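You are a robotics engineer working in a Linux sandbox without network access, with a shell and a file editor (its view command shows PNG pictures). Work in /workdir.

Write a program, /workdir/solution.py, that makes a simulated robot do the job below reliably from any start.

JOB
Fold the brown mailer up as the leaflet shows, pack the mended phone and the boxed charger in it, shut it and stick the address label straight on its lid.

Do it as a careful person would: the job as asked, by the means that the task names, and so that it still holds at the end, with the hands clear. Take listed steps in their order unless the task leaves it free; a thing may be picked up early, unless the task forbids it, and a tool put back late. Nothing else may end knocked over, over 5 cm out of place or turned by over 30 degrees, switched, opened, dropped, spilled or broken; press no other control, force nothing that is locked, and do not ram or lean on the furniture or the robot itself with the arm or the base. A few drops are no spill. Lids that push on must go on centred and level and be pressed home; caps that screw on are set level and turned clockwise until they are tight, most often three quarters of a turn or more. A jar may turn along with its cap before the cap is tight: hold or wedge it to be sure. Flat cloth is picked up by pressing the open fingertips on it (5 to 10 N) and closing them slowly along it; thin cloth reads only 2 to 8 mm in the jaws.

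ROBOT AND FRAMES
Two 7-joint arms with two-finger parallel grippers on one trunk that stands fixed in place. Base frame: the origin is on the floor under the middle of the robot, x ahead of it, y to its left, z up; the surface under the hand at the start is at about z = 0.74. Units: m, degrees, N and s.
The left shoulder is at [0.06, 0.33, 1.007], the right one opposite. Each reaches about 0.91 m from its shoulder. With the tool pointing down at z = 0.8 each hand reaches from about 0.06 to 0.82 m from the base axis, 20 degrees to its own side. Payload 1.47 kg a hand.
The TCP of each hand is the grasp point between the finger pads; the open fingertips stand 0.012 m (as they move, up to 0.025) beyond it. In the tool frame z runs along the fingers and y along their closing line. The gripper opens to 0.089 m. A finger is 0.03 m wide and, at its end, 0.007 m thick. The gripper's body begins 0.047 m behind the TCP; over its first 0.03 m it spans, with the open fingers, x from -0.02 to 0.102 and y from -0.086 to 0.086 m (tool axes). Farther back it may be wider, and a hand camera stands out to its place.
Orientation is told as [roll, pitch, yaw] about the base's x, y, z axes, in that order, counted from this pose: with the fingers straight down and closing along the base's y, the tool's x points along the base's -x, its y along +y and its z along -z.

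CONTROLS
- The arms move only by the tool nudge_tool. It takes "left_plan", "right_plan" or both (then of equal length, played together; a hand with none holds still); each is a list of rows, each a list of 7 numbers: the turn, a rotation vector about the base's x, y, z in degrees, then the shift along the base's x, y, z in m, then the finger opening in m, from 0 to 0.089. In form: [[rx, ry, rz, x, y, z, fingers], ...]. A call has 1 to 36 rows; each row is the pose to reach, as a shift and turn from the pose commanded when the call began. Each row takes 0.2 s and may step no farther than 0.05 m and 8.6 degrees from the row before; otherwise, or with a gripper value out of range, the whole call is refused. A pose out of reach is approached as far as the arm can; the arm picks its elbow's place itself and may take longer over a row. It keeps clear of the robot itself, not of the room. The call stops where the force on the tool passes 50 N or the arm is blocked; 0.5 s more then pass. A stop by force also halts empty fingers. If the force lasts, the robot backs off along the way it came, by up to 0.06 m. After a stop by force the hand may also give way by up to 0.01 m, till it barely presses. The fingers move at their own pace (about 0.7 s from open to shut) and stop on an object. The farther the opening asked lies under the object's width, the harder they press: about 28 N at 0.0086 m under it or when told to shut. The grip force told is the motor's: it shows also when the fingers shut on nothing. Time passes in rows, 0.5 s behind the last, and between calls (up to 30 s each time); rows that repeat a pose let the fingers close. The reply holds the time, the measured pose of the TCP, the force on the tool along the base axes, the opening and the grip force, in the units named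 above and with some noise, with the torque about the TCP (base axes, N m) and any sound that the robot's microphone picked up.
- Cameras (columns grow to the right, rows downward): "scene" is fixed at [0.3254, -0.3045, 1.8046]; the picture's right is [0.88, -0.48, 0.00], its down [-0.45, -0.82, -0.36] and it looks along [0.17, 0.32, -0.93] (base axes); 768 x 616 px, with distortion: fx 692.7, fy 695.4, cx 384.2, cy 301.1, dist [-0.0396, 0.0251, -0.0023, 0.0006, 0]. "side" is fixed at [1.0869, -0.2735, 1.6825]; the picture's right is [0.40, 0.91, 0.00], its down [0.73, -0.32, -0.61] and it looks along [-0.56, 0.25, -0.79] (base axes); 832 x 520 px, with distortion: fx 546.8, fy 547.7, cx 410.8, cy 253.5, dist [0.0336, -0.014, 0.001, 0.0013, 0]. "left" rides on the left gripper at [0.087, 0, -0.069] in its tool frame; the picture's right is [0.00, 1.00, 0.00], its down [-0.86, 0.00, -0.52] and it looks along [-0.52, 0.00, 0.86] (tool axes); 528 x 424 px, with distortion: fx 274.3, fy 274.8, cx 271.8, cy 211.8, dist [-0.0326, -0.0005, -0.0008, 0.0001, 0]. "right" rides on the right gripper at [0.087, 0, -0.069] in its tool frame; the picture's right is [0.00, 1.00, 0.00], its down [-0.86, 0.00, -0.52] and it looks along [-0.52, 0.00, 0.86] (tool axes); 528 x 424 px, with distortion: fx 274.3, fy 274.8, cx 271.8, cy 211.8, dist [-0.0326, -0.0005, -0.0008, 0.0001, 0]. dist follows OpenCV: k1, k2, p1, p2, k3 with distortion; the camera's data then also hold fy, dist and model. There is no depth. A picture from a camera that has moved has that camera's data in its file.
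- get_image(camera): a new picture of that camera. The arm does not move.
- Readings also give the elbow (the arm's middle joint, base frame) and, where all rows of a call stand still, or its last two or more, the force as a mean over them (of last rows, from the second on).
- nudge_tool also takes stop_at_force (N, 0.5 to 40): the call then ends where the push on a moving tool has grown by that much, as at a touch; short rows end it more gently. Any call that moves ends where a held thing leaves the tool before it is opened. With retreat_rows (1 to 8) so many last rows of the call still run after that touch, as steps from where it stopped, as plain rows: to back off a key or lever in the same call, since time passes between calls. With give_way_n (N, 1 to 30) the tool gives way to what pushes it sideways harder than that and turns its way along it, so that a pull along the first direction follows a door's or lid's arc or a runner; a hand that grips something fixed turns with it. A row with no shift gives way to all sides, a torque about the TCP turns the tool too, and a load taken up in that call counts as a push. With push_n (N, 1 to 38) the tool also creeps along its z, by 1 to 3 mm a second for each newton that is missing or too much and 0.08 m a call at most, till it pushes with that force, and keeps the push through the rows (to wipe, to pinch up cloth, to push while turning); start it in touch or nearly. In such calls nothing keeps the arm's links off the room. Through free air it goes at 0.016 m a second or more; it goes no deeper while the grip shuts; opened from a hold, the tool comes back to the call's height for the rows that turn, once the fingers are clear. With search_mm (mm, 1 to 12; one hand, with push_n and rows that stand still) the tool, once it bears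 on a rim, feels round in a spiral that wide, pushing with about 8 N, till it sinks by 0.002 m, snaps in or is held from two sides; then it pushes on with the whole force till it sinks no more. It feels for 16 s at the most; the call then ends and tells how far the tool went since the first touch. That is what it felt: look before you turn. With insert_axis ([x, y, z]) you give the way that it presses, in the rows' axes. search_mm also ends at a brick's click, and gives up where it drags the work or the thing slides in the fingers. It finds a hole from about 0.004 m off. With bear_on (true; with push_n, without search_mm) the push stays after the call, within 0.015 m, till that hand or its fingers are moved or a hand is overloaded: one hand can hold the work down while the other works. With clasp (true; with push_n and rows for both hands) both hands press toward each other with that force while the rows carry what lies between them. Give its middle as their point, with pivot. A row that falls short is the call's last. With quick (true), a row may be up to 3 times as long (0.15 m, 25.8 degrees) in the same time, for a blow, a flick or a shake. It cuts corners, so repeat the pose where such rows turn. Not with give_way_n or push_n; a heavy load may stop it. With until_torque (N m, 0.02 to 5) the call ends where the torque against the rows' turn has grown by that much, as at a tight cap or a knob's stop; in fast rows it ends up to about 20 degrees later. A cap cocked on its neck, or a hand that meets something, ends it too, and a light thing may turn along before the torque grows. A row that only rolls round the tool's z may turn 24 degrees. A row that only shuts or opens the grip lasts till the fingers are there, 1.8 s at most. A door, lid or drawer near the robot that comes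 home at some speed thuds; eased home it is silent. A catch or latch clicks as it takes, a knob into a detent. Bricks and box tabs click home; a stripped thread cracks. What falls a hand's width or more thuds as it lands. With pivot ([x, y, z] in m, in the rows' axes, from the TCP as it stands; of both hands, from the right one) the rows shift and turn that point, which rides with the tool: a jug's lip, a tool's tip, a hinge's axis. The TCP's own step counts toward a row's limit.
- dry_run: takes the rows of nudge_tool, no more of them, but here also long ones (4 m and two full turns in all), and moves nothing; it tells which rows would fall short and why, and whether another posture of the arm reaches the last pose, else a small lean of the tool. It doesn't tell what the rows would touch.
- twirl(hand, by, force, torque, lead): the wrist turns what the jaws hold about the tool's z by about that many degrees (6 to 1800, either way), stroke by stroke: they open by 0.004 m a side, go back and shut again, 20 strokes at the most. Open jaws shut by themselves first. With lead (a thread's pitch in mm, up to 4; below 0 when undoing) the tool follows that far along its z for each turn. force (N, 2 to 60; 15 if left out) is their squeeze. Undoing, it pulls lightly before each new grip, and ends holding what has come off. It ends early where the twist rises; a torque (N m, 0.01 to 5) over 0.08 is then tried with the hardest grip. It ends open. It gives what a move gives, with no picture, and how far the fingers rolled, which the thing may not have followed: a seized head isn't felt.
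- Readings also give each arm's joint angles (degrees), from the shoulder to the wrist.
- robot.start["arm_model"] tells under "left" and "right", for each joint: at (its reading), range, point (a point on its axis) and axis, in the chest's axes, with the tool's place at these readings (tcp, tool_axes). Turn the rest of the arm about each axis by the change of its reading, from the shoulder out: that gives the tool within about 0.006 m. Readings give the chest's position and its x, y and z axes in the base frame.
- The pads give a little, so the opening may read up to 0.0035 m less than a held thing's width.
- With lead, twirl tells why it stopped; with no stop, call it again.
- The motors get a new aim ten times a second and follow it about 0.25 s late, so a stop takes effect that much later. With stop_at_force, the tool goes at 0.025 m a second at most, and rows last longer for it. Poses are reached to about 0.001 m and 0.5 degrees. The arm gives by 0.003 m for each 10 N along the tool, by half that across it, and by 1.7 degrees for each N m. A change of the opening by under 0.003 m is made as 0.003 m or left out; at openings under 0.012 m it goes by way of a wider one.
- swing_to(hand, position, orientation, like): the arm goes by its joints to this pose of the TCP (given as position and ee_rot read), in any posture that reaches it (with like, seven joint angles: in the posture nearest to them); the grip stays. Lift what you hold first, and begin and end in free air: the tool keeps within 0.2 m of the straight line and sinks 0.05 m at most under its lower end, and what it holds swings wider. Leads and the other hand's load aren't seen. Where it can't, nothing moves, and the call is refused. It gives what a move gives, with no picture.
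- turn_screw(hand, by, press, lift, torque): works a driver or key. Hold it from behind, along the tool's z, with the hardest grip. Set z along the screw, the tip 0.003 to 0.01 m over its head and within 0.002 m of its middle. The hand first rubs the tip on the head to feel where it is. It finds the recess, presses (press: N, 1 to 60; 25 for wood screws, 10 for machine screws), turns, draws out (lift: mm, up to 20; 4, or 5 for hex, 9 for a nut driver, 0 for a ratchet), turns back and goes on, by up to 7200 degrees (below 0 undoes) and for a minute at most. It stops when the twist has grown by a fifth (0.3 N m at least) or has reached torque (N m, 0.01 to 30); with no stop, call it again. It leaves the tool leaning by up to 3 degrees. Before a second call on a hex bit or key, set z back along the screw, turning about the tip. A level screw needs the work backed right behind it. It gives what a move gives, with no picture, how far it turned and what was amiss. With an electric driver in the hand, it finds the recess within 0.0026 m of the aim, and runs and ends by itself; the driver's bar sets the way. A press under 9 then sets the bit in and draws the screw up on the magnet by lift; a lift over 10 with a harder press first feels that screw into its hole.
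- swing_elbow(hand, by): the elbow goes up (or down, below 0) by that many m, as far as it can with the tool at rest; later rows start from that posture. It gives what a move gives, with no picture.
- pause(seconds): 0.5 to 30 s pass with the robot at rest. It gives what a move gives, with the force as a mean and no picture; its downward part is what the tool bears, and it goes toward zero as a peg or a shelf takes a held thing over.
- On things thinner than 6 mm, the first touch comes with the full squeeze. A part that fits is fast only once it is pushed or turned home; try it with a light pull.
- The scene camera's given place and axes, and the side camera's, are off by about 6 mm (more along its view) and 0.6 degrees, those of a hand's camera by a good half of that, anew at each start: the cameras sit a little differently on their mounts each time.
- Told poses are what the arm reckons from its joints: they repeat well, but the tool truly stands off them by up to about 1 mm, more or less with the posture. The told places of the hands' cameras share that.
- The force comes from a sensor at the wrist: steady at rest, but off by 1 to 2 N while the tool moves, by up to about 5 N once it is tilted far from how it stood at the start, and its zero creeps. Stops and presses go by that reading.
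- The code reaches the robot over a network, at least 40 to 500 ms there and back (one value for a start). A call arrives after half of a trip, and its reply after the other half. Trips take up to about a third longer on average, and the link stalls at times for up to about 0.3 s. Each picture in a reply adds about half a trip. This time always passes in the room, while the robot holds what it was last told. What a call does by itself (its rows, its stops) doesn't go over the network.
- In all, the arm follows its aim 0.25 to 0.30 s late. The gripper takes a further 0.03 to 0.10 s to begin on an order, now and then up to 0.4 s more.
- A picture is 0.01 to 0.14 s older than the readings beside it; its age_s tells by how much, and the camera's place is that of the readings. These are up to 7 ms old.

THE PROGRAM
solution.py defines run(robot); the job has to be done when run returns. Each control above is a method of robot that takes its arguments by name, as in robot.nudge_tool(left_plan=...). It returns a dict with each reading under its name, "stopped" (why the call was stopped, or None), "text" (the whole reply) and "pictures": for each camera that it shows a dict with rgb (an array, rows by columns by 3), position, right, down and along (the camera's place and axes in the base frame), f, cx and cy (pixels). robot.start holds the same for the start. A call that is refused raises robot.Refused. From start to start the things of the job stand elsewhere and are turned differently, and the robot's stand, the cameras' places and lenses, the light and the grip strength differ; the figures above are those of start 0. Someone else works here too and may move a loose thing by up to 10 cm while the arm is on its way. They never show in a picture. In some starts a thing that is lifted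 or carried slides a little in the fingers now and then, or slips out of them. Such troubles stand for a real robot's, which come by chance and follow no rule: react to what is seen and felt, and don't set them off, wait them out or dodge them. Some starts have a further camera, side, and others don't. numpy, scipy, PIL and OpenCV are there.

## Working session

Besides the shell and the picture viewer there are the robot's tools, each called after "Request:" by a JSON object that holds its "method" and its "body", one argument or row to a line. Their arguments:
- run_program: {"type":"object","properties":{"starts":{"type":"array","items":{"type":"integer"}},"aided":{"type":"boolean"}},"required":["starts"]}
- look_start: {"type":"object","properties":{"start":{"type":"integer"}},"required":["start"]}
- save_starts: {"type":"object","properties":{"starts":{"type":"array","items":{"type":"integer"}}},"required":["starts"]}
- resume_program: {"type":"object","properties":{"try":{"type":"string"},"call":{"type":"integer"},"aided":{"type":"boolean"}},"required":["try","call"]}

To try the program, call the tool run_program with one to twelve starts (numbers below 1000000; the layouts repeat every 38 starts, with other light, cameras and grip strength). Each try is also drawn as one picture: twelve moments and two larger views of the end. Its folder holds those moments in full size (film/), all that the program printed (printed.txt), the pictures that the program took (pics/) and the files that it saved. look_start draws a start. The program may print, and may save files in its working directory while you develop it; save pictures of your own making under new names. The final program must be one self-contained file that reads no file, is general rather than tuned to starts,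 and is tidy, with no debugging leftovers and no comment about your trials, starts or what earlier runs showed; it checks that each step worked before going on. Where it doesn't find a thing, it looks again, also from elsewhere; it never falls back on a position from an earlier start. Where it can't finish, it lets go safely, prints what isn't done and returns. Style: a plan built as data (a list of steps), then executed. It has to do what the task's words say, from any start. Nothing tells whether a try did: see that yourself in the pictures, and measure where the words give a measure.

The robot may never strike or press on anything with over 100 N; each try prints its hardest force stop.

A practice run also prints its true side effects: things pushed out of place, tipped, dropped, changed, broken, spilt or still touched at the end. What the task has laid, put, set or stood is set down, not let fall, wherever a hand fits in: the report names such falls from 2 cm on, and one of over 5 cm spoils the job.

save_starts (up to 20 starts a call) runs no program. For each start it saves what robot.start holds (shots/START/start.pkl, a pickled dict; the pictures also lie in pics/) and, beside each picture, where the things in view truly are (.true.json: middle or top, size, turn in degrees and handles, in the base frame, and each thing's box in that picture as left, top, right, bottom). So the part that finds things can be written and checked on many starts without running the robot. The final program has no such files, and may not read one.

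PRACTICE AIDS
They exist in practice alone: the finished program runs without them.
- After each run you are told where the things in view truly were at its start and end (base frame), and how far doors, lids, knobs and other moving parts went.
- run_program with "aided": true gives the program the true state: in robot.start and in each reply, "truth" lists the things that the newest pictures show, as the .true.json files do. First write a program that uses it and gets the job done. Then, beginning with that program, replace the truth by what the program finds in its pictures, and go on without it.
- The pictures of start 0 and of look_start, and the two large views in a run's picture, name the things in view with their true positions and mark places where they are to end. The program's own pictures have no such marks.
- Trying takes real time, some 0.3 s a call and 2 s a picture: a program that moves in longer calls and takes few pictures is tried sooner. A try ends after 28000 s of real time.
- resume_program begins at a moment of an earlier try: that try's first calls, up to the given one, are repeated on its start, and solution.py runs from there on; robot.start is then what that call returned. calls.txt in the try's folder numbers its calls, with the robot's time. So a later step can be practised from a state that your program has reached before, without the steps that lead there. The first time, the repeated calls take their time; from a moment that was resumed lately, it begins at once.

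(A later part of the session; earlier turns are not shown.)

Request:
{"method": "run_program", "body": {
  "starts": [1057,1058,1059,1062]
}}

```text
start 1057: the program ran to its end; ended at 719 s after 460 calls; force stops 0; side effects: none; picture: runs/109_start1057/film.png
truly, at the start (base frame, m): brown mailer middle [0.491, 0.038, 0.741], turned -104.0 degrees; mended phone middle [0.552, -0.352, 0.754], turned 119.0 degrees; brown mailer inside top [0.495, 0.037, 0.743], turned -104.0 degrees; boxed charger middle [0.654, -0.295, 0.756], turned 119.0 degrees; address label middle [0.582, 0.309, 0.815], turned -65.0 degrees; brown mailer left front ear middle [0.439, 0.166, 0.741], turned to -0.0 degrees (shut 90.0, open 0.0); brown mailer front wall middle [0.412, 0.057, 0.741], turned to 0.0 degrees (shut 90.0, open 0.0); brown mailer left outer wall middle [0.52, 0.158, 0.741], turned to -0.0 degrees (shut 90.0, open 0.0); yellow job board middle [0.6, -0.325, 0.743], turned 119.0 degrees; brown mailer left wall top middle [0.528, 0.191, 0.741], turned to -0.0 degrees (shut 90.0, open 0.0); brown mailer right inner wall middle [0.446, -0.148, 0.741], turned to -0.0 degrees (shut 90.0, open 0.0); brown mailer left inner wall middle [0.536, 0.223, 0.741], turned to -0.0 degrees (shut 90.0, open 0.0); brown mailer left back ear middle [0.596, 0.128, 0.741], turned to 0.0 degrees (shut 90.0, open 0.0); brown mailer back wall middle [0.571, 0.019, 0.741], turned to -0.0 degrees (shut 90.0, open 0.0); brown mailer right wall top middle [0.454, -0.116, 0.741], turned to -0.0 degrees (shut 90.0, open 0.0); brown mailer right front ear middle [0.386, -0.052, 0.741], turned to -0.0 degrees (shut 90.0, open 0.0)
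truly, at the end (base frame, m): brown mailer middle [0.493, -0.024, 0.741], turned -90.0 degrees; mended phone middle [0.492, -0.025, 0.751], turned -179.0 degrees; brown mailer inside top [0.497, -0.024, 0.743], turned -90.0 degrees; boxed charger middle [0.494, -0.024, 0.769], turned 91.0 degrees; address label middle [0.496, -0.023, 0.802], turned -90.0 degrees; brown mailer right wall top middle [0.494, -0.114, 0.802], turned to 91.8 degrees (shut 90.0, open 0.0); brown mailer right lid wing middle [0.495, -0.105, 0.778], turned to 92.1 degrees (shut 90.0, open 0.0); brown mailer right outer wall middle [0.494, -0.118, 0.772], turned to 89.6 degrees (shut 90.0, open 0.0); brown mailer right inner wall middle [0.494, -0.11, 0.773], turned to 87.5 degrees (shut 90.0, open 0.0); brown mailer right front ear middle [0.465, -0.114, 0.771], turned to 89.4 degrees (shut 90.0, open 0.0); brown mailer left wall top middle [0.493, 0.066, 0.802], turned to 91.2 degrees (shut 90.0, open 0.0); brown mailer left lid wing middle [0.495, 0.057, 0.778], turned to 92.9 degrees (shut 90.0, open 0.0); brown mailer lid middle [0.494, -0.024, 0.8], turned to 91.5 degrees (shut 90.0, open 0.0); brown mailer left outer wall middle [0.493, 0.07, 0.772], turned to 89.5 degrees (shut 90.0, open 0.0); brown mailer left front ear middle [0.464, 0.066, 0.771], turned to 89.4 degrees (shut 90.0, open 0.0); brown mailer left inner wall middle [0.493, 0.062, 0.773], turned to 88.2 degrees (shut 90.0, open 0.0)
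truly, parts that move: brown mailer left front ear turns from 90 (shut) to 0 (open) degrees: -0 at the start, -11.8 to 168.8 on the way, 89.4 at the end; brown mailer front wall turns from 90 (shut) to 0 (open) degrees: 0 at the start, -0.2 to 140.6 on the way, 89.3 at the end; brown mailer left outer wall turns from 90 (shut) to 0 (open) degrees: -0 at the start, -0 to 90.4 on the way, 89.5 at the end; brown mailer left wall top turns from 90 (shut) to 0 (open) degrees: -0 at the start, -1.3 to 93.8 on the way, 91.2 at the end; brown mailer right inner wall turns from 90 (shut) to 0 (open) degrees: -0 at the start, -0 to 122.9 on the way, 87.5 at the end; brown mailer left inner wall turns from 90 (shut) to 0 (open) degrees: -0 at the start, -0 to 120.1 on the way, 88.2 at the end; brown mailer left back ear turns from 90 (shut) to 0 (open) degrees: 0 at the start, -29.9 to 145 on the way, 89.5 at the end; brown mailer back wall turns from 90 (shut) to 0 (open) degrees: -0 at the start, -0.1 to 147.8 on the way, 91.2 at the end
find the things: done
crease the back wall: done
stand the back wall up: done
stand the front wall up: done
fold the right front ear in: done
fold the right back ear in: done
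raise the right side: done
fold the left front ear in: done
fold the left back ear in: done
raise the left side: done
stand the long walls upright: done
roll the left wall down and lock it: done
roll the right wall down and lock it: done
set the box where there is room: done
fold the left wing: done
fold the right wing: done
fold the tuck flap: done
pack the phone: done
pack the charger: done
shut the lid: done
lay the label on the lid: done
The label lies 4 mm off the middle of the lid and 0.2 degrees askew.
press the label down: done

start 1058: the program ran to its end; ended at 726 s after 504 calls; force stops 0; side effects: none; picture: runs/109_start1058/film.png
truly, at the start (base frame, m): brown mailer middle [0.457, -0.069, 0.741], turned -112.0 degrees; mended phone middle [0.721, -0.477, 0.754], turned -106.0 degrees; brown mailer inside top [0.461, -0.071, 0.743], turned -112.0 degrees; boxed charger middle [0.609, -0.444, 0.756], turned -106.0 degrees; address label middle [0.532, 0.258, 0.815], turned -122.0 degrees; brown mailer left front ear middle [0.424, 0.065, 0.741], turned to -0.0 degrees (shut 90.0, open 0.0); brown mailer front wall middle [0.381, -0.039, 0.741], turned to 0.0 degrees (shut 90.0, open 0.0); brown mailer left outer wall middle [0.503, 0.046, 0.741], turned to -0.0 degrees (shut 90.0, open 0.0); brown mailer left wall top middle [0.515, 0.077, 0.741], turned to -0.0 degrees (shut 90.0, open 0.0); brown mailer left inner wall middle [0.528, 0.108, 0.741], turned to -0.0 degrees (shut 90.0, open 0.0); brown mailer left back ear middle [0.573, 0.005, 0.741], turned to 0.0 degrees (shut 90.0, open 0.0); brown mailer right inner wall middle [0.386, -0.246, 0.741], turned to -0.0 degrees (shut 90.0, open 0.0); brown mailer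 right front ear middle [0.34, -0.144, 0.741], turned to -0.0 degrees (shut 90.0, open 0.0); brown mailer back wall middle [0.533, -0.1, 0.741], turned to -0.0 degrees (shut 90.0, open 0.0); yellow job board middle [0.668, -0.461, 0.743], turned -106.0 degrees; brown mailer right back ear middle [0.49, -0.203, 0.741], turned to 0.0 degrees (shut 90.0, open 0.0)
truly, at the end (base frame, m): brown mailer middle [0.496, -0.057, 0.741], turned -89.0 degrees; mended phone middle [0.495, -0.058, 0.751], turned -179.0 degrees; brown mailer inside top [0.5, -0.057, 0.743], turned -89.0 degrees; boxed charger middle [0.496, -0.057, 0.769], turned -88.0 degrees; address label middle [0.497, -0.056, 0.802], turned -88.0 degrees; brown mailer right wall top middle [0.498, -0.147, 0.802], turned to 93.5 degrees (shut 90.0, open 0.0); brown mailer right lid wing middle [0.499, -0.138, 0.778], turned to 92.8 degrees (shut 90.0, open 0.0); brown mailer right outer wall middle [0.498, -0.15, 0.772], turned to 89.6 degrees (shut 90.0, open 0.0); brown mailer right inner wall middle [0.498, -0.143, 0.772], turned to 85.8 degrees (shut 90.0, open 0.0); brown mailer right front ear middle [0.469, -0.148, 0.771], turned to 89.4 degrees (shut 90.0, open 0.0); brown mailer right back ear middle [0.526, -0.146, 0.77], turned to 89.5 degrees (shut 90.0, open 0.0); brown mailer left wall top middle [0.493, 0.033, 0.803], turned to 88.4 degrees (shut 90.0, open 0.0); brown mailer left lid wing middle [0.495, 0.024, 0.778], turned to 91.4 degrees (shut 90.0, open 0.0); brown mailer lid middle [0.496, -0.057, 0.8], turned to 91.5 degrees (shut 90.0, open 0.0); brown mailer left outer wall middle [0.493, 0.037, 0.772], turned to 89.5 degrees (shut 90.0, open 0.0); brown mailer left inner wall middle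 [0.494, 0.029, 0.773], turned to 90.9 degrees (shut 90.0, open 0.0)
truly, parts that move: brown mailer left front ear turns from 90 (shut) to 0 (open) degrees: -0 at the start, -10.9 to 160.2 on the way, 89.4 at the end; brown mailer front wall turns from 90 (shut) to 0 (open) degrees: 0 at the start, -0.2 to 140.2 on the way, 89.3 at the end; brown mailer left outer wall turns from 90 (shut) to 0 (open) degrees: -0 at the start, -0 to 90.4 on the way, 89.5 at the end; brown mailer left wall top turns from 90 (shut) to 0 (open) degrees: -0 at the start, -0 to 92.1 on the way, 88.4 at the end; brown mailer left inner wall turns from 90 (shut) to 0 (open) degrees: -0 at the start, -0 to 120.1 on the way, 90.9 at the end; brown mailer left back ear turns from 90 (shut) to 0 (open) degrees: 0 at the start, -30.5 to 147.3 on the way, 89.5 at the end; brown mailer right inner wall turns from 90 (shut) to 0 (open) degrees: -0 at the start, -0 to 111.2 on the way, 85.8 at the end; brown mailer right front ear turns from 90 (shut) to 0 (open) degrees: -0 at the start, -10.9 to 158.7 on the way, 89.4 at the end
find the things: done
crease the back wall: done
stand the back wall up: done
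stand the front wall up: done
fold the right front ear in: done
fold the right back ear in: done
raise the right side: done
fold the left front ear in: done
fold the left back ear in: done
raise the left side: done
stand the long walls upright: done
roll the left wall down and lock it: done
roll the right wall down and lock it: done
set the box where there is room: done
fold the left wing: done
fold the right wing: done
fold the tuck flap: done
pack the phone: done
pack the charger: done
shut the lid: done
lay the label on the lid: done
The label lies 3 mm off the middle of the lid and 0.5 degrees askew.
press the label down: done

start 1059: the program ran to its end; ended at 765 s after 485 calls; force stops 0; side effects: none; picture: runs/109_start1059/film.png
truly, at the start (base frame, m): brown mailer middle [0.575, 0.009, 0.741], turned -92.0 degrees; mended phone middle [0.67, -0.35, 0.754], turned 168.0 degrees; brown mailer inside top [0.579, 0.009, 0.743], turned -92.0 degrees; boxed charger middle [0.695, -0.236, 0.756], turned 168.0 degrees; address label middle [0.561, 0.376, 0.815], turned -121.0 degrees; brown mailer right front ear middle [0.491, -0.101, 0.741], turned to -0.0 degrees (shut 90.0, open 0.0); brown mailer right inner wall middle [0.57, -0.182, 0.741], turned to -0.0 degrees (shut 90.0, open 0.0); brown mailer right wall top middle [0.57, -0.149, 0.741], turned to -0.0 degrees (shut 90.0, open 0.0); brown mailer left front ear middle [0.497, 0.124, 0.741], turned to -0.0 degrees (shut 90.0, open 0.0); brown mailer right outer wall middle [0.571, -0.115, 0.741], turned to -0.0 degrees (shut 90.0, open 0.0); brown mailer front wall middle [0.493, 0.011, 0.741], turned to 0.0 degrees (shut 90.0, open 0.0); brown mailer left outer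 wall middle [0.578, 0.133, 0.741], turned to -0.0 degrees (shut 90.0, open 0.0); brown mailer left wall top middle [0.579, 0.167, 0.741], turned to -0.0 degrees (shut 90.0, open 0.0); brown mailer left inner wall middle [0.58, 0.2, 0.741], turned to -0.0 degrees (shut 90.0, open 0.0); brown mailer right back ear middle [0.652, -0.106, 0.741], turned to 0.0 degrees (shut 90.0, open 0.0); yellow job board middle [0.682, -0.297, 0.743], turned 168.0 degrees
truly, at the end (base frame, m): brown mailer middle [0.483, -0.022, 0.741], turned -86.0 degrees; mended phone middle [0.485, -0.022, 0.751], turned -178.0 degrees; brown mailer inside top [0.487, -0.021, 0.743], turned -86.0 degrees; boxed charger middle [0.486, -0.022, 0.769], turned 94.0 degrees; address label middle [0.487, -0.021, 0.802], turned -85.0 degrees; brown mailer right wall top middle [0.49, -0.112, 0.803], turned to 89.8 degrees (shut 90.0, open 0.0); brown mailer right outer wall middle [0.49, -0.115, 0.772], turned to 89.5 degrees (shut 90.0, open 0.0); brown mailer right lid wing middle [0.49, -0.102, 0.778], turned to 93.1 degrees (shut 90.0, open 0.0); brown mailer right inner wall middle [0.49, -0.108, 0.773], turned to 89.5 degrees (shut 90.0, open 0.0); brown mailer right front ear middle [0.461, -0.114, 0.771], turned to 89.4 degrees (shut 90.0, open 0.0); brown mailer left wall top middle [0.476, 0.068, 0.802], turned to 91.0 degrees (shut 90.0, open 0.0); brown mailer right back ear middle [0.518, -0.109, 0.77], turned to 89.5 degrees (shut 90.0, open 0.0); brown mailer left lid wing middle [0.478, 0.059, 0.778], turned to 92.9 degrees (shut 90.0, open 0.0); brown mailer left outer wall middle [0.476, 0.072, 0.772], turned to 89.5 degrees (shut 90.0, open 0.0); brown mailer left inner wall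 middle [0.477, 0.065, 0.773], turned to 88.4 degrees (shut 90.0, open 0.0); brown mailer lid middle [0.483, -0.022, 0.8], turned to 91.5 degrees (shut 90.0, open 0.0)
truly, parts that move: brown mailer right front ear turns from 90 (shut) to 0 (open) degrees: -0 at the start, -9.6 to 162.3 on the way, 89.4 at the end; brown mailer right inner wall turns from 90 (shut) to 0 (open) degrees: -0 at the start, -0 to 127 on the way, 89.5 at the end; brown mailer right wall top turns from 90 (shut) to 0 (open) degrees: -0 at the start, -11.6 to 99.2 on the way, 89.8 at the end; brown mailer left front ear turns from 90 (shut) to 0 (open) degrees: -0 at the start, -9.6 to 172 on the way, 89.4 at the end; brown mailer right outer wall turns from 90 (shut) to 0 (open) degrees: -0 at the start, -0 to 90.4 on the way, 89.5 at the end; brown mailer front wall turns from 90 (shut) to 0 (open) degrees: 0 at the start, -0.2 to 139.5 on the way, 89.3 at the end; brown mailer left outer wall turns from 90 (shut) to 0 (open) degrees: -0 at the start, -0 to 90.5 on the way, 89.5 at the end; brown mailer left wall top turns from 90 (shut) to 0 (open) degrees: -0 at the start, -4.4 to 93.7 on the way, 91 at the end
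find the things: done
crease the back wall: done
stand the back wall up: done
stand the front wall up: done
fold the right front ear in: done
fold the right back ear in: done
raise the right side: done
fold the left front ear in: done
fold the left back ear in: done
raise the left side: done
stand the long walls upright: done
roll the left wall down and lock it: done
roll the right wall down and lock it: done
set the box where there is room: done
fold the left wing: done
fold the right wing: done
fold the tuck flap: done
pack the phone: done
pack the charger: done
shut the lid: done
lay the label on the lid: done
The label lies 5 mm off the middle of the lid and 0.4 degrees askew.
press the label down: done

start 1062: the program ran to its end; ended at 884 s after 475 calls; force stops 0; side effects: none; picture: runs/109_start1062/film.png
truly, at the start (base frame, m): brown mailer middle [0.593, 0.046, 0.741], turned -122.0 degrees; mended phone middle [0.596, -0.37, 0.754], turned 131.0 degrees; brown mailer inside top [0.596, 0.044, 0.743], turned -122.0 degrees; boxed charger middle [0.684, -0.293, 0.756], turned 131.0 degrees; address label middle [0.631, 0.357, 0.815], turned -82.0 degrees; brown mailer front wall middle [0.524, 0.089, 0.741], turned to 0.0 degrees (shut 90.0, open 0.0); brown mailer left front ear middle [0.584, 0.184, 0.741], turned to -0.0 degrees (shut 90.0, open 0.0); brown mailer right front ear middle [0.465, -0.007, 0.741], turned to -0.0 degrees (shut 90.0, open 0.0); brown mailer left outer wall middle [0.659, 0.151, 0.741], turned to -0.0 degrees (shut 90.0, open 0.0); brown mailer left wall top middle [0.677, 0.18, 0.741], turned to -0.0 degrees (shut 90.0, open 0.0); brown mailer left inner wall middle [0.694, 0.208, 0.741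], turned to -0.0 degrees (shut 90.0, open 0.0); brown mailer right outer wall middle [0.527, -0.059, 0.741], turned to -0.0 degrees (shut 90.0, open 0.0); label feeder middle [0.691, 0.365, 0.777], turned -82.0 degrees; brown mailer right wall top middle [0.509, -0.088, 0.741], turned to -0.0 degrees (shut 90.0, open 0.0); brown mailer back wall middle [0.663, 0.003, 0.741], turned to -0.0 degrees (shut 90.0, open 0.0); brown mailer left back ear middle [0.721, 0.099, 0.741], turned to 0.0 degrees (shut 90.0, open 0.0)
truly, at the end (base frame, m): brown mailer middle [0.495, -0.021, 0.741], turned -88.0 degrees; mended phone middle [0.494, -0.022, 0.751], turned -177.0 degrees; brown mailer inside top [0.499, -0.021, 0.743], turned -88.0 degrees; boxed charger middle [0.496, -0.023, 0.769], turned 93.0 degrees; address label middle [0.499, -0.02, 0.802], turned -87.0 degrees; brown mailer right wall top middle [0.498, -0.111, 0.802], turned to 93.5 degrees (shut 90.0, open 0.0); brown mailer right outer wall middle [0.498, -0.114, 0.772], turned to 89.6 degrees (shut 90.0, open 0.0); brown mailer right lid wing middle [0.499, -0.101, 0.778], turned to 93.9 degrees (shut 90.0, open 0.0); brown mailer right inner wall middle [0.498, -0.107, 0.772], turned to 85.8 degrees (shut 90.0, open 0.0); brown mailer right front ear middle [0.469, -0.112, 0.771], turned to 89.4 degrees (shut 90.0, open 0.0); brown mailer right back ear middle [0.527, -0.11, 0.77], turned to 89.5 degrees (shut 90.0, open 0.0); brown mailer left wall top middle [0.491, 0.069, 0.802], turned to 91.6 degrees (shut 90.0, open 0.0); brown mailer left lid wing middle [0.493, 0.06, 0.778], turned to 93.5 degrees (shut 90.0, open 0.0); brown mailer left outer wall middle [0.491, 0.073, 0.772], turned to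 89.6 degrees (shut 90.0, open 0.0); brown mailer lid middle [0.495, -0.021, 0.8], turned to 91.5 degrees (shut 90.0, open 0.0); brown mailer left inner wall middle [0.492, 0.066, 0.773], turned to 87.7 degrees (shut 90.0, open 0.0)
truly, parts that move: brown mailer front wall turns from 90 (shut) to 0 (open) degrees: 0 at the start, -0.2 to 142.1 on the way, 89.3 at the end; brown mailer left front ear turns from 90 (shut) to 0 (open) degrees: -0 at the start, -14.9 to 169.6 on the way, 89.4 at the end; brown mailer right front ear turns from 90 (shut) to 0 (open) degrees: -0 at the start, -14.9 to 166 on the way, 89.4 at the end; brown mailer left outer wall turns from 90 (shut) to 0 (open) degrees: -0 at the start, -0 to 90.5 on the way, 89.6 at the end; brown mailer left wall top turns from 90 (shut) to 0 (open) degrees: -0 at the start, -1.4 to 94.7 on the way, 91.6 at the end; brown mailer left inner wall turns from 90 (shut) to 0 (open) degrees: -0 at the start, -0 to 121.5 on the way, 87.7 at the end; brown mailer right outer wall turns from 90 (shut) to 0 (open) degrees: -0 at the start, -0 to 90.4 on the way, 89.6 at the end; brown mailer right wall top turns from 90 (shut) to 0 (open) degrees: -0 at the start, -1.1 to 98.6 on the way, 93.5 at the end
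find the things: done
crease the back wall: done
stand the back wall up: done
stand the front wall up: done
fold the right front ear in: done
fold the right back ear in: done
raise the right side: done
fold the left front ear in: done
fold the left back ear in: done
raise the left side: done
stand the long walls upright: done
roll the left wall down and lock it: done
roll the right wall down and lock it: done
set the box where there is room: done
fold the left wing: done
fold the right wing: done
fold the tuck flap: done
pack the phone: done
pack the charger: done
shut the lid: done
lay the label on the lid: done
The label lies 5 mm off the middle of the lid and 0.1 degrees askew.
press the label down: done
```

Request:
{"method": "run_program", "body": {
  "starts": [1063,1078,1087,1107]
}}

```text
start 1063: the program ran to its end; ended at 683 s after 472 calls; force stops 0; side effects: none; picture: runs/110_start1063/film.png
truly, at the start (base frame, m): brown mailer middle [0.59, -0.113, 0.741], turned -108.0 degrees; mended phone middle [0.739, -0.491, 0.754], turned -144.0 degrees; brown mailer inside top [0.593, -0.114, 0.743], turned -108.0 degrees; boxed charger middle [0.671, -0.397, 0.756], turned -144.0 degrees; address label middle [0.59, 0.198, 0.815], turned -88.0 degrees; brown mailer left front ear middle [0.547, 0.019, 0.741], turned to -0.0 degrees (shut 90.0, open 0.0); brown mailer right inner wall middle [0.531, -0.294, 0.741], turned to -0.0 degrees (shut 90.0, open 0.0); brown mailer right wall top middle [0.541, -0.263, 0.741], turned to -0.0 degrees (shut 90.0, open 0.0); brown mailer front wall middle [0.512, -0.088, 0.741], turned to 0.0 degrees (shut 90.0, open 0.0); brown mailer right outer wall middle [0.552, -0.231, 0.741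], turned to -0.0 degrees (shut 90.0, open 0.0); brown mailer right back ear middle [0.632, -0.244, 0.741], turned to 0.0 degrees (shut 90.0, open 0.0); brown mailer left outer wall middle [0.627, 0.005, 0.741], turned to -0.0 degrees (shut 90.0, open 0.0); brown mailer left wall top middle [0.638, 0.038, 0.741], turned to -0.0 degrees (shut 90.0, open 0.0); yellow job board middle [0.707, -0.447, 0.743], turned -144.0 degrees; brown mailer left inner wall middle [0.648, 0.069, 0.741], turned to -0.0 degrees (shut 90.0, open 0.0); brown mailer right front ear middle [0.479, -0.195, 0.741], turned to -0.0 degrees (shut 90.0, open 0.0)
truly, at the end (base frame, m): brown mailer middle [0.5, -0.062, 0.741], turned -90.0 degrees; mended phone middle [0.499, -0.064, 0.751], turned -179.0 degrees; brown mailer inside top [0.504, -0.062, 0.743], turned -90.0 degrees; boxed charger middle [0.5, -0.064, 0.769], turned -90.0 degrees; address label middle [0.497, -0.061, 0.802], turned -90.0 degrees; brown mailer right wall top middle [0.5, -0.152, 0.802], turned to 92.0 degrees (shut 90.0, open 0.0); brown mailer right outer wall middle [0.5, -0.156, 0.772], turned to 89.6 degrees (shut 90.0, open 0.0); brown mailer right lid wing middle [0.501, -0.143, 0.778], turned to 92.8 degrees (shut 90.0, open 0.0); brown mailer right inner wall middle [0.5, -0.149, 0.773], turned to 87.3 degrees (shut 90.0, open 0.0); brown mailer right front ear middle [0.471, -0.152, 0.771], turned to 89.4 degrees (shut 90.0, open 0.0); brown mailer left wall top middle [0.501, 0.028, 0.803], turned to 88.8 degrees (shut 90.0, open 0.0); brown mailer right back ear middle [0.528, -0.152, 0.77], turned to 89.5 degrees (shut 90.0, open 0.0); brown mailer left lid wing middle [0.502, 0.019, 0.778], turned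 to 92.8 degrees (shut 90.0, open 0.0); brown mailer left front ear middle [0.472, 0.028, 0.771], turned to 89.4 degrees (shut 90.0, open 0.0); brown mailer left outer wall middle [0.501, 0.031, 0.772], turned to 89.5 degrees (shut 90.0, open 0.0); brown mailer left inner wall middle [0.501, 0.024, 0.773], turned to 90.6 degrees (shut 90.0, open 0.0)
truly, parts that move: brown mailer left front ear turns from 90 (shut) to 0 (open) degrees: -0 at the start, -14.6 to 157.5 on the way, 89.4 at the end; brown mailer right inner wall turns from 90 (shut) to 0 (open) degrees: -0 at the start, -0 to 125.4 on the way, 87.3 at the end; brown mailer right wall top turns from 90 (shut) to 0 (open) degrees: -0 at the start, -9.7 to 99.4 on the way, 92 at the end; brown mailer front wall turns from 90 (shut) to 0 (open) degrees: 0 at the start, -0.2 to 142 on the way, 89.2 at the end; brown mailer right outer wall turns from 90 (shut) to 0 (open) degrees: -0 at the start, -0 to 90.4 on the way, 89.6 at the end; brown mailer right back ear turns from 90 (shut) to 0 (open) degrees: 0 at the start, -28.6 to 151.3 on the way, 89.5 at the end; brown mailer left outer wall turns from 90 (shut) to 0 (open) degrees: -0 at the start, -0 to 90.4 on the way, 89.5 at the end; brown mailer left wall top turns from 90 (shut) to 0 (open) degrees: -0 at the start, -0 to 94.7 on the way, 88.8 at the end
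find the things: done
crease the back wall: done
stand the back wall up: done
stand the front wall up: done
fold the right front ear in: done
fold the right back ear in: done
raise the right side: done
fold the left front ear in: done
fold the left back ear in: done
raise the left side: done
stand the long walls upright: done
roll the left wall down and lock it: done
roll the right wall down and lock it: done
set the box where there is room: done
fold the left wing: done
fold the right wing: done
fold the tuck flap: done
pack the phone: done
pack the charger: done
shut the lid: done
lay the label on the lid: done
The label lies 4 mm off the middle of the lid and 0.3 degrees askew.
press the label down: done

start 1078: the program ran to its end; ended at 824 s after 484 calls; force stops 0; side effects: none; picture: runs/110_start1078/film.png
truly, at the start (base frame, m): brown mailer middle [0.539, 0.024, 0.741], turned -77.0 degrees; mended phone middle [0.717, -0.225, 0.754], turned -12.0 degrees; brown mailer inside top [0.543, 0.025, 0.743], turned -77.0 degrees; boxed charger middle [0.693, -0.34, 0.756], turned -12.0 degrees; address label middle [0.58, 0.275, 0.815], turned -88.0 degrees; brown mailer left front ear middle [0.435, 0.115, 0.741], turned to -0.0 degrees (shut 90.0, open 0.0); brown mailer front wall middle [0.459, 0.005, 0.741], turned to 0.0 degrees (shut 90.0, open 0.0); brown mailer left outer wall middle [0.511, 0.145, 0.741], turned to -0.0 degrees (shut 90.0, open 0.0); brown mailer left wall top middle [0.504, 0.178, 0.741], turned to -0.0 degrees (shut 90.0, open 0.0); brown mailer left inner wall middle [0.496, 0.21, 0.741], turned to -0.0 degrees (shut 90.0, open 0.0); brown mailer left back ear middle [0.592, 0.151, 0.741],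 turned to 0.0 degrees (shut 90.0, open 0.0); brown mailer right front ear middle [0.486, -0.104, 0.741], turned to -0.0 degrees (shut 90.0, open 0.0); brown mailer back wall middle [0.619, 0.042, 0.741], turned to -0.0 degrees (shut 90.0, open 0.0); brown mailer right outer wall middle [0.567, -0.097, 0.741], turned to -0.0 degrees (shut 90.0, open 0.0); label feeder middle [0.64, 0.276, 0.777], turned -88.0 degrees
truly, at the end (base frame, m): brown mailer middle [0.497, -0.025, 0.741], turned -89.0 degrees; mended phone middle [0.496, -0.025, 0.751], turned 1.0 degrees; brown mailer inside top [0.501, -0.025, 0.743], turned -89.0 degrees; boxed charger middle [0.498, -0.024, 0.769], turned -89.0 degrees; address label middle [0.5, -0.025, 0.802], turned -89.0 degrees; brown mailer right wall top middle [0.499, -0.115, 0.802], turned to 92.4 degrees (shut 90.0, open 0.0); brown mailer right outer wall middle [0.499, -0.119, 0.772], turned to 89.6 degrees (shut 90.0, open 0.0); brown mailer right lid wing middle [0.5, -0.106, 0.778], turned to 93.4 degrees (shut 90.0, open 0.0); brown mailer right inner wall middle [0.499, -0.112, 0.773], turned to 86.9 degrees (shut 90.0, open 0.0); brown mailer right front ear middle [0.47, -0.116, 0.771], turned to 89.4 degrees (shut 90.0, open 0.0); brown mailer right back ear middle [0.527, -0.115, 0.77], turned to 89.5 degrees (shut 90.0, open 0.0); brown mailer left wall top middle [0.495, 0.065, 0.803], turned to 88.3 degrees (shut 90.0, open 0.0); brown mailer left lid wing middle [0.496, 0.056, 0.778], turned to 93.3 degrees (shut 90.0, open 0.0); brown mailer left outer wall middle [0.495, 0.068, 0.772], turned to 89.5 degrees (shut 90.0, open 0.0); brown mailer left inner wall middle [0.495, 0.061, 0.773], turned to 91.0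 degrees (shut 90.0, open 0.0); brown mailer lid middle [0.497, -0.025, 0.8], turned to 91.5 degrees (shut 90.0, open 0.0)
truly, parts that move: brown mailer left front ear turns from 90 (shut) to 0 (open) degrees: -0 at the start, -14.8 to 166.2 on the way, 89.4 at the end; brown mailer front wall turns from 90 (shut) to 0 (open) degrees: 0 at the start, -0.2 to 142.1 on the way, 89.3 at the end; brown mailer left outer wall turns from 90 (shut) to 0 (open) degrees: -0 at the start, -0 to 90.5 on the way, 89.5 at the end; brown mailer left wall top turns from 90 (shut) to 0 (open) degrees: -0 at the start, -0 to 91.3 on the way, 88.3 at the end; brown mailer left inner wall turns from 90 (shut) to 0 (open) degrees: -0 at the start, -0 to 119.8 on the way, 91 at the end; brown mailer left back ear turns from 90 (shut) to 0 (open) degrees: 0 at the start, -28.6 to 146.4 on the way, 89.5 at the end; brown mailer right front ear turns from 90 (shut) to 0 (open) degrees: -0 at the start, -14.8 to 166.3 on the way, 89.4 at the end; brown mailer back wall turns from 90 (shut) to 0 (open) degrees: -0 at the start, -0 to 147.4 on the way, 91.2 at the end
find the things: done
crease the back wall: done
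stand the back wall up: done
stand the front wall up: done
fold the right front ear in: done
fold the right back ear in: done
raise the right side: done
fold the left front ear in: done
fold the left back ear in: done
raise the left side: done
stand the long walls upright: done
roll the left wall down and lock it: done
roll the right wall down and lock it: done
set the box where there is room: done
fold the left wing: done
fold the right wing: done
fold the tuck flap: done
pack the phone: done
pack the charger: done
shut the lid: done
lay the label on the lid: done
The label lies 4 mm off the middle of the lid and 0.1 degrees askew.
press the label down: done

start 1087: the program ran to its end; ended at 871 s after 485 calls; force stops 0; side effects: none; picture: runs/110_start1087/film.png
truly, at the start (base frame, m): brown mailer middle [0.529, -0.036, 0.741], turned -107.0 degrees; mended phone middle [0.797, -0.414, 0.754], turned -90.0 degrees; brown mailer inside top [0.533, -0.037, 0.743], turned -107.0 degrees; boxed charger middle [0.68, -0.414, 0.756], turned -90.0 degrees; address label middle [0.548, 0.277, 0.815], turned -84.0 degrees; brown mailer left front ear middle [0.485, 0.096, 0.741], turned to -0.0 degrees (shut 90.0, open 0.0); brown mailer left outer wall middle [0.566, 0.083, 0.741], turned to -0.0 degrees (shut 90.0, open 0.0); brown mailer left wall top middle [0.576, 0.115, 0.741], turned to -0.0 degrees (shut 90.0, open 0.0); brown mailer front wall middle [0.451, -0.011, 0.741], turned to -0.0 degrees (shut 90.0, open 0.0); brown mailer left inner wall middle [0.586, 0.146, 0.741], turned to -0.0 degrees (shut 90.0, open 0.0); label feeder middle [0.608, 0.283, 0.777], turned -84.0 degrees; brown mailer left back ear middle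 [0.639, 0.048, 0.741], turned to 0.0 degrees (shut 90.0, open 0.0); brown mailer right front ear middle [0.418, -0.119, 0.741], turned to -0.0 degrees (shut 90.0, open 0.0); brown mailer back wall middle [0.607, -0.06, 0.741], turned to -0.0 degrees (shut 90.0, open 0.0); brown mailer right outer wall middle [0.492, -0.154, 0.741], turned to -0.0 degrees (shut 90.0, open 0.0); brown mailer left lid wing middle [0.715, 0.015, 0.741], turned to 0.0 degrees (shut 90.0, open 0.0)
truly, at the end (base frame, m): brown mailer middle [0.493, -0.021, 0.741], turned -89.0 degrees; mended phone middle [0.494, -0.021, 0.751], turned -179.0 degrees; brown mailer inside top [0.497, -0.021, 0.743], turned -89.0 degrees; boxed charger middle [0.493, -0.022, 0.769], turned -90.0 degrees; address label middle [0.497, -0.021, 0.802], turned -90.0 degrees; brown mailer right wall top middle [0.494, -0.112, 0.802], turned to 91.6 degrees (shut 90.0, open 0.0); brown mailer right outer wall middle [0.494, -0.115, 0.772], turned to 89.6 degrees (shut 90.0, open 0.0); brown mailer right lid wing middle [0.495, -0.102, 0.778], turned to 93.7 degrees (shut 90.0, open 0.0); brown mailer right inner wall middle [0.494, -0.108, 0.773], turned to 87.8 degrees (shut 90.0, open 0.0); brown mailer right front ear middle [0.465, -0.112, 0.771], turned to 89.4 degrees (shut 90.0, open 0.0); brown mailer right back ear middle [0.522, -0.111, 0.77], turned to 89.5 degrees (shut 90.0, open 0.0); brown mailer left wall top middle [0.492, 0.069, 0.802], turned to 92.1 degrees (shut 90.0, open 0.0); brown mailer left lid wing middle [0.494, 0.06, 0.778], turned to 92.6 degrees (shut 90.0, open 0.0); brown mailer lid middle [0.494, -0.021, 0.8], turned to 91.5 degrees (shut 90.0, open 0.0); brown mailer left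 outer wall middle [0.492, 0.072, 0.772], turned to 89.6 degrees (shut 90.0, open 0.0); brown mailer left front ear middle [0.463, 0.068, 0.771], turned to 89.4 degrees (shut 90.0, open 0.0)
truly, parts that move: brown mailer left front ear turns from 90 (shut) to 0 (open) degrees: -0 at the start, -15.9 to 166.8 on the way, 89.4 at the end; brown mailer left outer wall turns from 90 (shut) to 0 (open) degrees: -0 at the start, -0 to 90.5 on the way, 89.6 at the end; brown mailer left wall top turns from 90 (shut) to 0 (open) degrees: -0 at the start, -4 to 94.9 on the way, 92.1 at the end; brown mailer front wall turns from 90 (shut) to 0 (open) degrees: -0 at the start, -0.2 to 142.3 on the way, 89.3 at the end; brown mailer left inner wall turns from 90 (shut) to 0 (open) degrees: -0 at the start, -0 to 121 on the way, 87.2 at the end; brown mailer left back ear turns from 90 (shut) to 0 (open) degrees: 0 at the start, -28.4 to 147.5 on the way, 89.5 at the end; brown mailer right front ear turns from 90 (shut) to 0 (open) degrees: -0 at the start, -15.9 to 167.8 on the way, 89.4 at the end; brown mailer back wall turns from 90 (shut) to 0 (open) degrees: -0 at the start, -0 to 147.4 on the way, 91.2 at the end
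find the things: done
crease the back wall: done
stand the back wall up: done
stand the front wall up: done
fold the right front ear in: done
fold the right back ear in: done
raise the right side: done
fold the left front ear in: done
fold the left back ear in: done
raise the left side: done
stand the long walls upright: done
roll the left wall down and lock it: done
roll the right wall down and lock it: done
set the box where there is room: done
fold the left wing: done
fold the right wing: done
fold the tuck flap: done
pack the phone: done
pack the charger: done
shut the lid: done
lay the label on the lid: done
The label lies 4 mm off the middle of the lid and 0.5 degrees askew.
press the label down: done

start 1107: the program ran to its end; ended at 740 s after 468 calls; force stops 0; side effects: none; picture: runs/110_start1107/film.png
truly, at the start (base frame, m): brown mailer middle [0.543, 0.072, 0.741], turned -89.0 degrees; mended phone middle [0.687, -0.282, 0.754], turned 139.0 degrees; brown mailer inside top [0.547, 0.072, 0.743], turned -89.0 degrees; boxed charger middle [0.764, -0.194, 0.756], turned 139.0 degrees; address label middle [0.672, 0.381, 0.815], turned -55.0 degrees; brown mailer left front ear middle [0.461, 0.183, 0.741], turned to -0.0 degrees (shut 90.0, open 0.0); brown mailer front wall middle [0.461, 0.071, 0.741], turned to 0.0 degrees (shut 90.0, open 0.0); brown mailer left outer wall middle [0.541, 0.196, 0.741], turned to -0.0 degrees (shut 90.0, open 0.0); brown mailer left wall top middle [0.541, 0.23, 0.741], turned to -0.0 degrees (shut 90.0, open 0.0); brown mailer left inner wall middle [0.54, 0.263, 0.741], turned to -0.0 degrees (shut 90.0, open 0.0); brown mailer left back ear middle [0.622, 0.185, 0.741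], turned to 0.0 degrees (shut 90.0, open 0.0); brown mailer right front ear middle [0.463, -0.042, 0.741], turned to -0.0 degrees (shut 90.0, open 0.0); brown mailer back wall middle [0.625, 0.073, 0.741], turned to -0.0 degrees (shut 90.0, open 0.0); brown mailer right outer wall middle [0.544, -0.052, 0.741], turned to -0.0 degrees (shut 90.0, open 0.0); brown mailer right wall top middle [0.545, -0.086, 0.741], turned to -0.0 degrees (shut 90.0, open 0.0); brown mailer left lid wing middle [0.704, 0.178, 0.741], turned to 0.0 degrees (shut 90.0, open 0.0)
truly, at the end (base frame, m): brown mailer middle [0.507, -0.024, 0.741], turned -89.0 degrees; mended phone middle [0.507, -0.024, 0.751], turned -179.0 degrees; brown mailer inside top [0.511, -0.024, 0.743], turned -89.0 degrees; boxed charger middle [0.508, -0.023, 0.769], turned 92.0 degrees; address label middle [0.51, -0.023, 0.802], turned -89.0 degrees; brown mailer right wall top middle [0.509, -0.114, 0.802], turned to 92.0 degrees (shut 90.0, open 0.0); brown mailer right outer wall middle [0.509, -0.117, 0.772], turned to 89.6 degrees (shut 90.0, open 0.0); brown mailer right lid wing middle [0.51, -0.105, 0.778], turned to 93.0 degrees (shut 90.0, open 0.0); brown mailer right inner wall middle [0.509, -0.11, 0.773], turned to 87.3 degrees (shut 90.0, open 0.0); brown mailer right front ear middle [0.48, -0.115, 0.771], turned to 89.4 degrees (shut 90.0, open 0.0); brown mailer right back ear middle [0.538, -0.113, 0.77], turned to 89.5 degrees (shut 90.0, open 0.0); brown mailer left wall top middle [0.505, 0.066, 0.803], turned to 86.5 degrees (shut 90.0, open 0.0); brown mailer left lid wing middle [0.506, 0.057, 0.778], turned to 93.0 degrees (shut 90.0, open 0.0); brown mailer lid middle [0.507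, -0.024, 0.8], turned to 91.5 degrees (shut 90.0, open 0.0); brown mailer left outer wall middle [0.505, 0.07, 0.772], turned to 89.6 degrees (shut 90.0, open 0.0); brown mailer left inner wall middle [0.505, 0.062, 0.773], turned to 92.9 degrees (shut 90.0, open 0.0)
truly, parts that move: brown mailer left front ear turns from 90 (shut) to 0 (open) degrees: -0 at the start, -16.4 to 166.2 on the way, 89.4 at the end; brown mailer front wall turns from 90 (shut) to 0 (open) degrees: 0 at the start, -0.3 to 142.5 on the way, 89.3 at the end; brown mailer left outer wall turns from 90 (shut) to 0 (open) degrees: -0 at the start, -0 to 90.4 on the way, 89.6 at the end; brown mailer left wall top turns from 90 (shut) to 0 (open) degrees: -0 at the start, -0.8 to 91.1 on the way, 86.5 at the end; brown mailer left inner wall turns from 90 (shut) to 0 (open) degrees: -0 at the start, -0 to 120.1 on the way, 92.9 at the end; brown mailer left back ear turns from 90 (shut) to 0 (open) degrees: 0 at the start, -31 to 147.2 on the way, 89.5 at the end; brown mailer right front ear turns from 90 (shut) to 0 (open) degrees: -0 at the start, -16.4 to 165.9 on the way, 89.4 at the end; brown mailer back wall turns from 90 (shut) to 0 (open) degrees: -0 at the start, -0 to 148.1 on the way, 91.2 at the end
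find the things: done
crease the back wall: done
stand the back wall up: done
stand the front wall up: done
fold the right front ear in: done
fold the right back ear in: done
raise the right side: done
fold the left front ear in: done
fold the left back ear in: done
raise the left side: done
stand the long walls upright: done
roll the left wall down and lock it: done
roll the right wall down and lock it: done
set the box where there is room: done
fold the left wing: done
fold the right wing: done
fold the tuck flap: done
pack the phone: done
pack the charger: done
shut the lid: done
lay the label on the lid: done
The label lies 5 mm off the middle of the lid and 0.0 degrees askew.
press the label down: done
```

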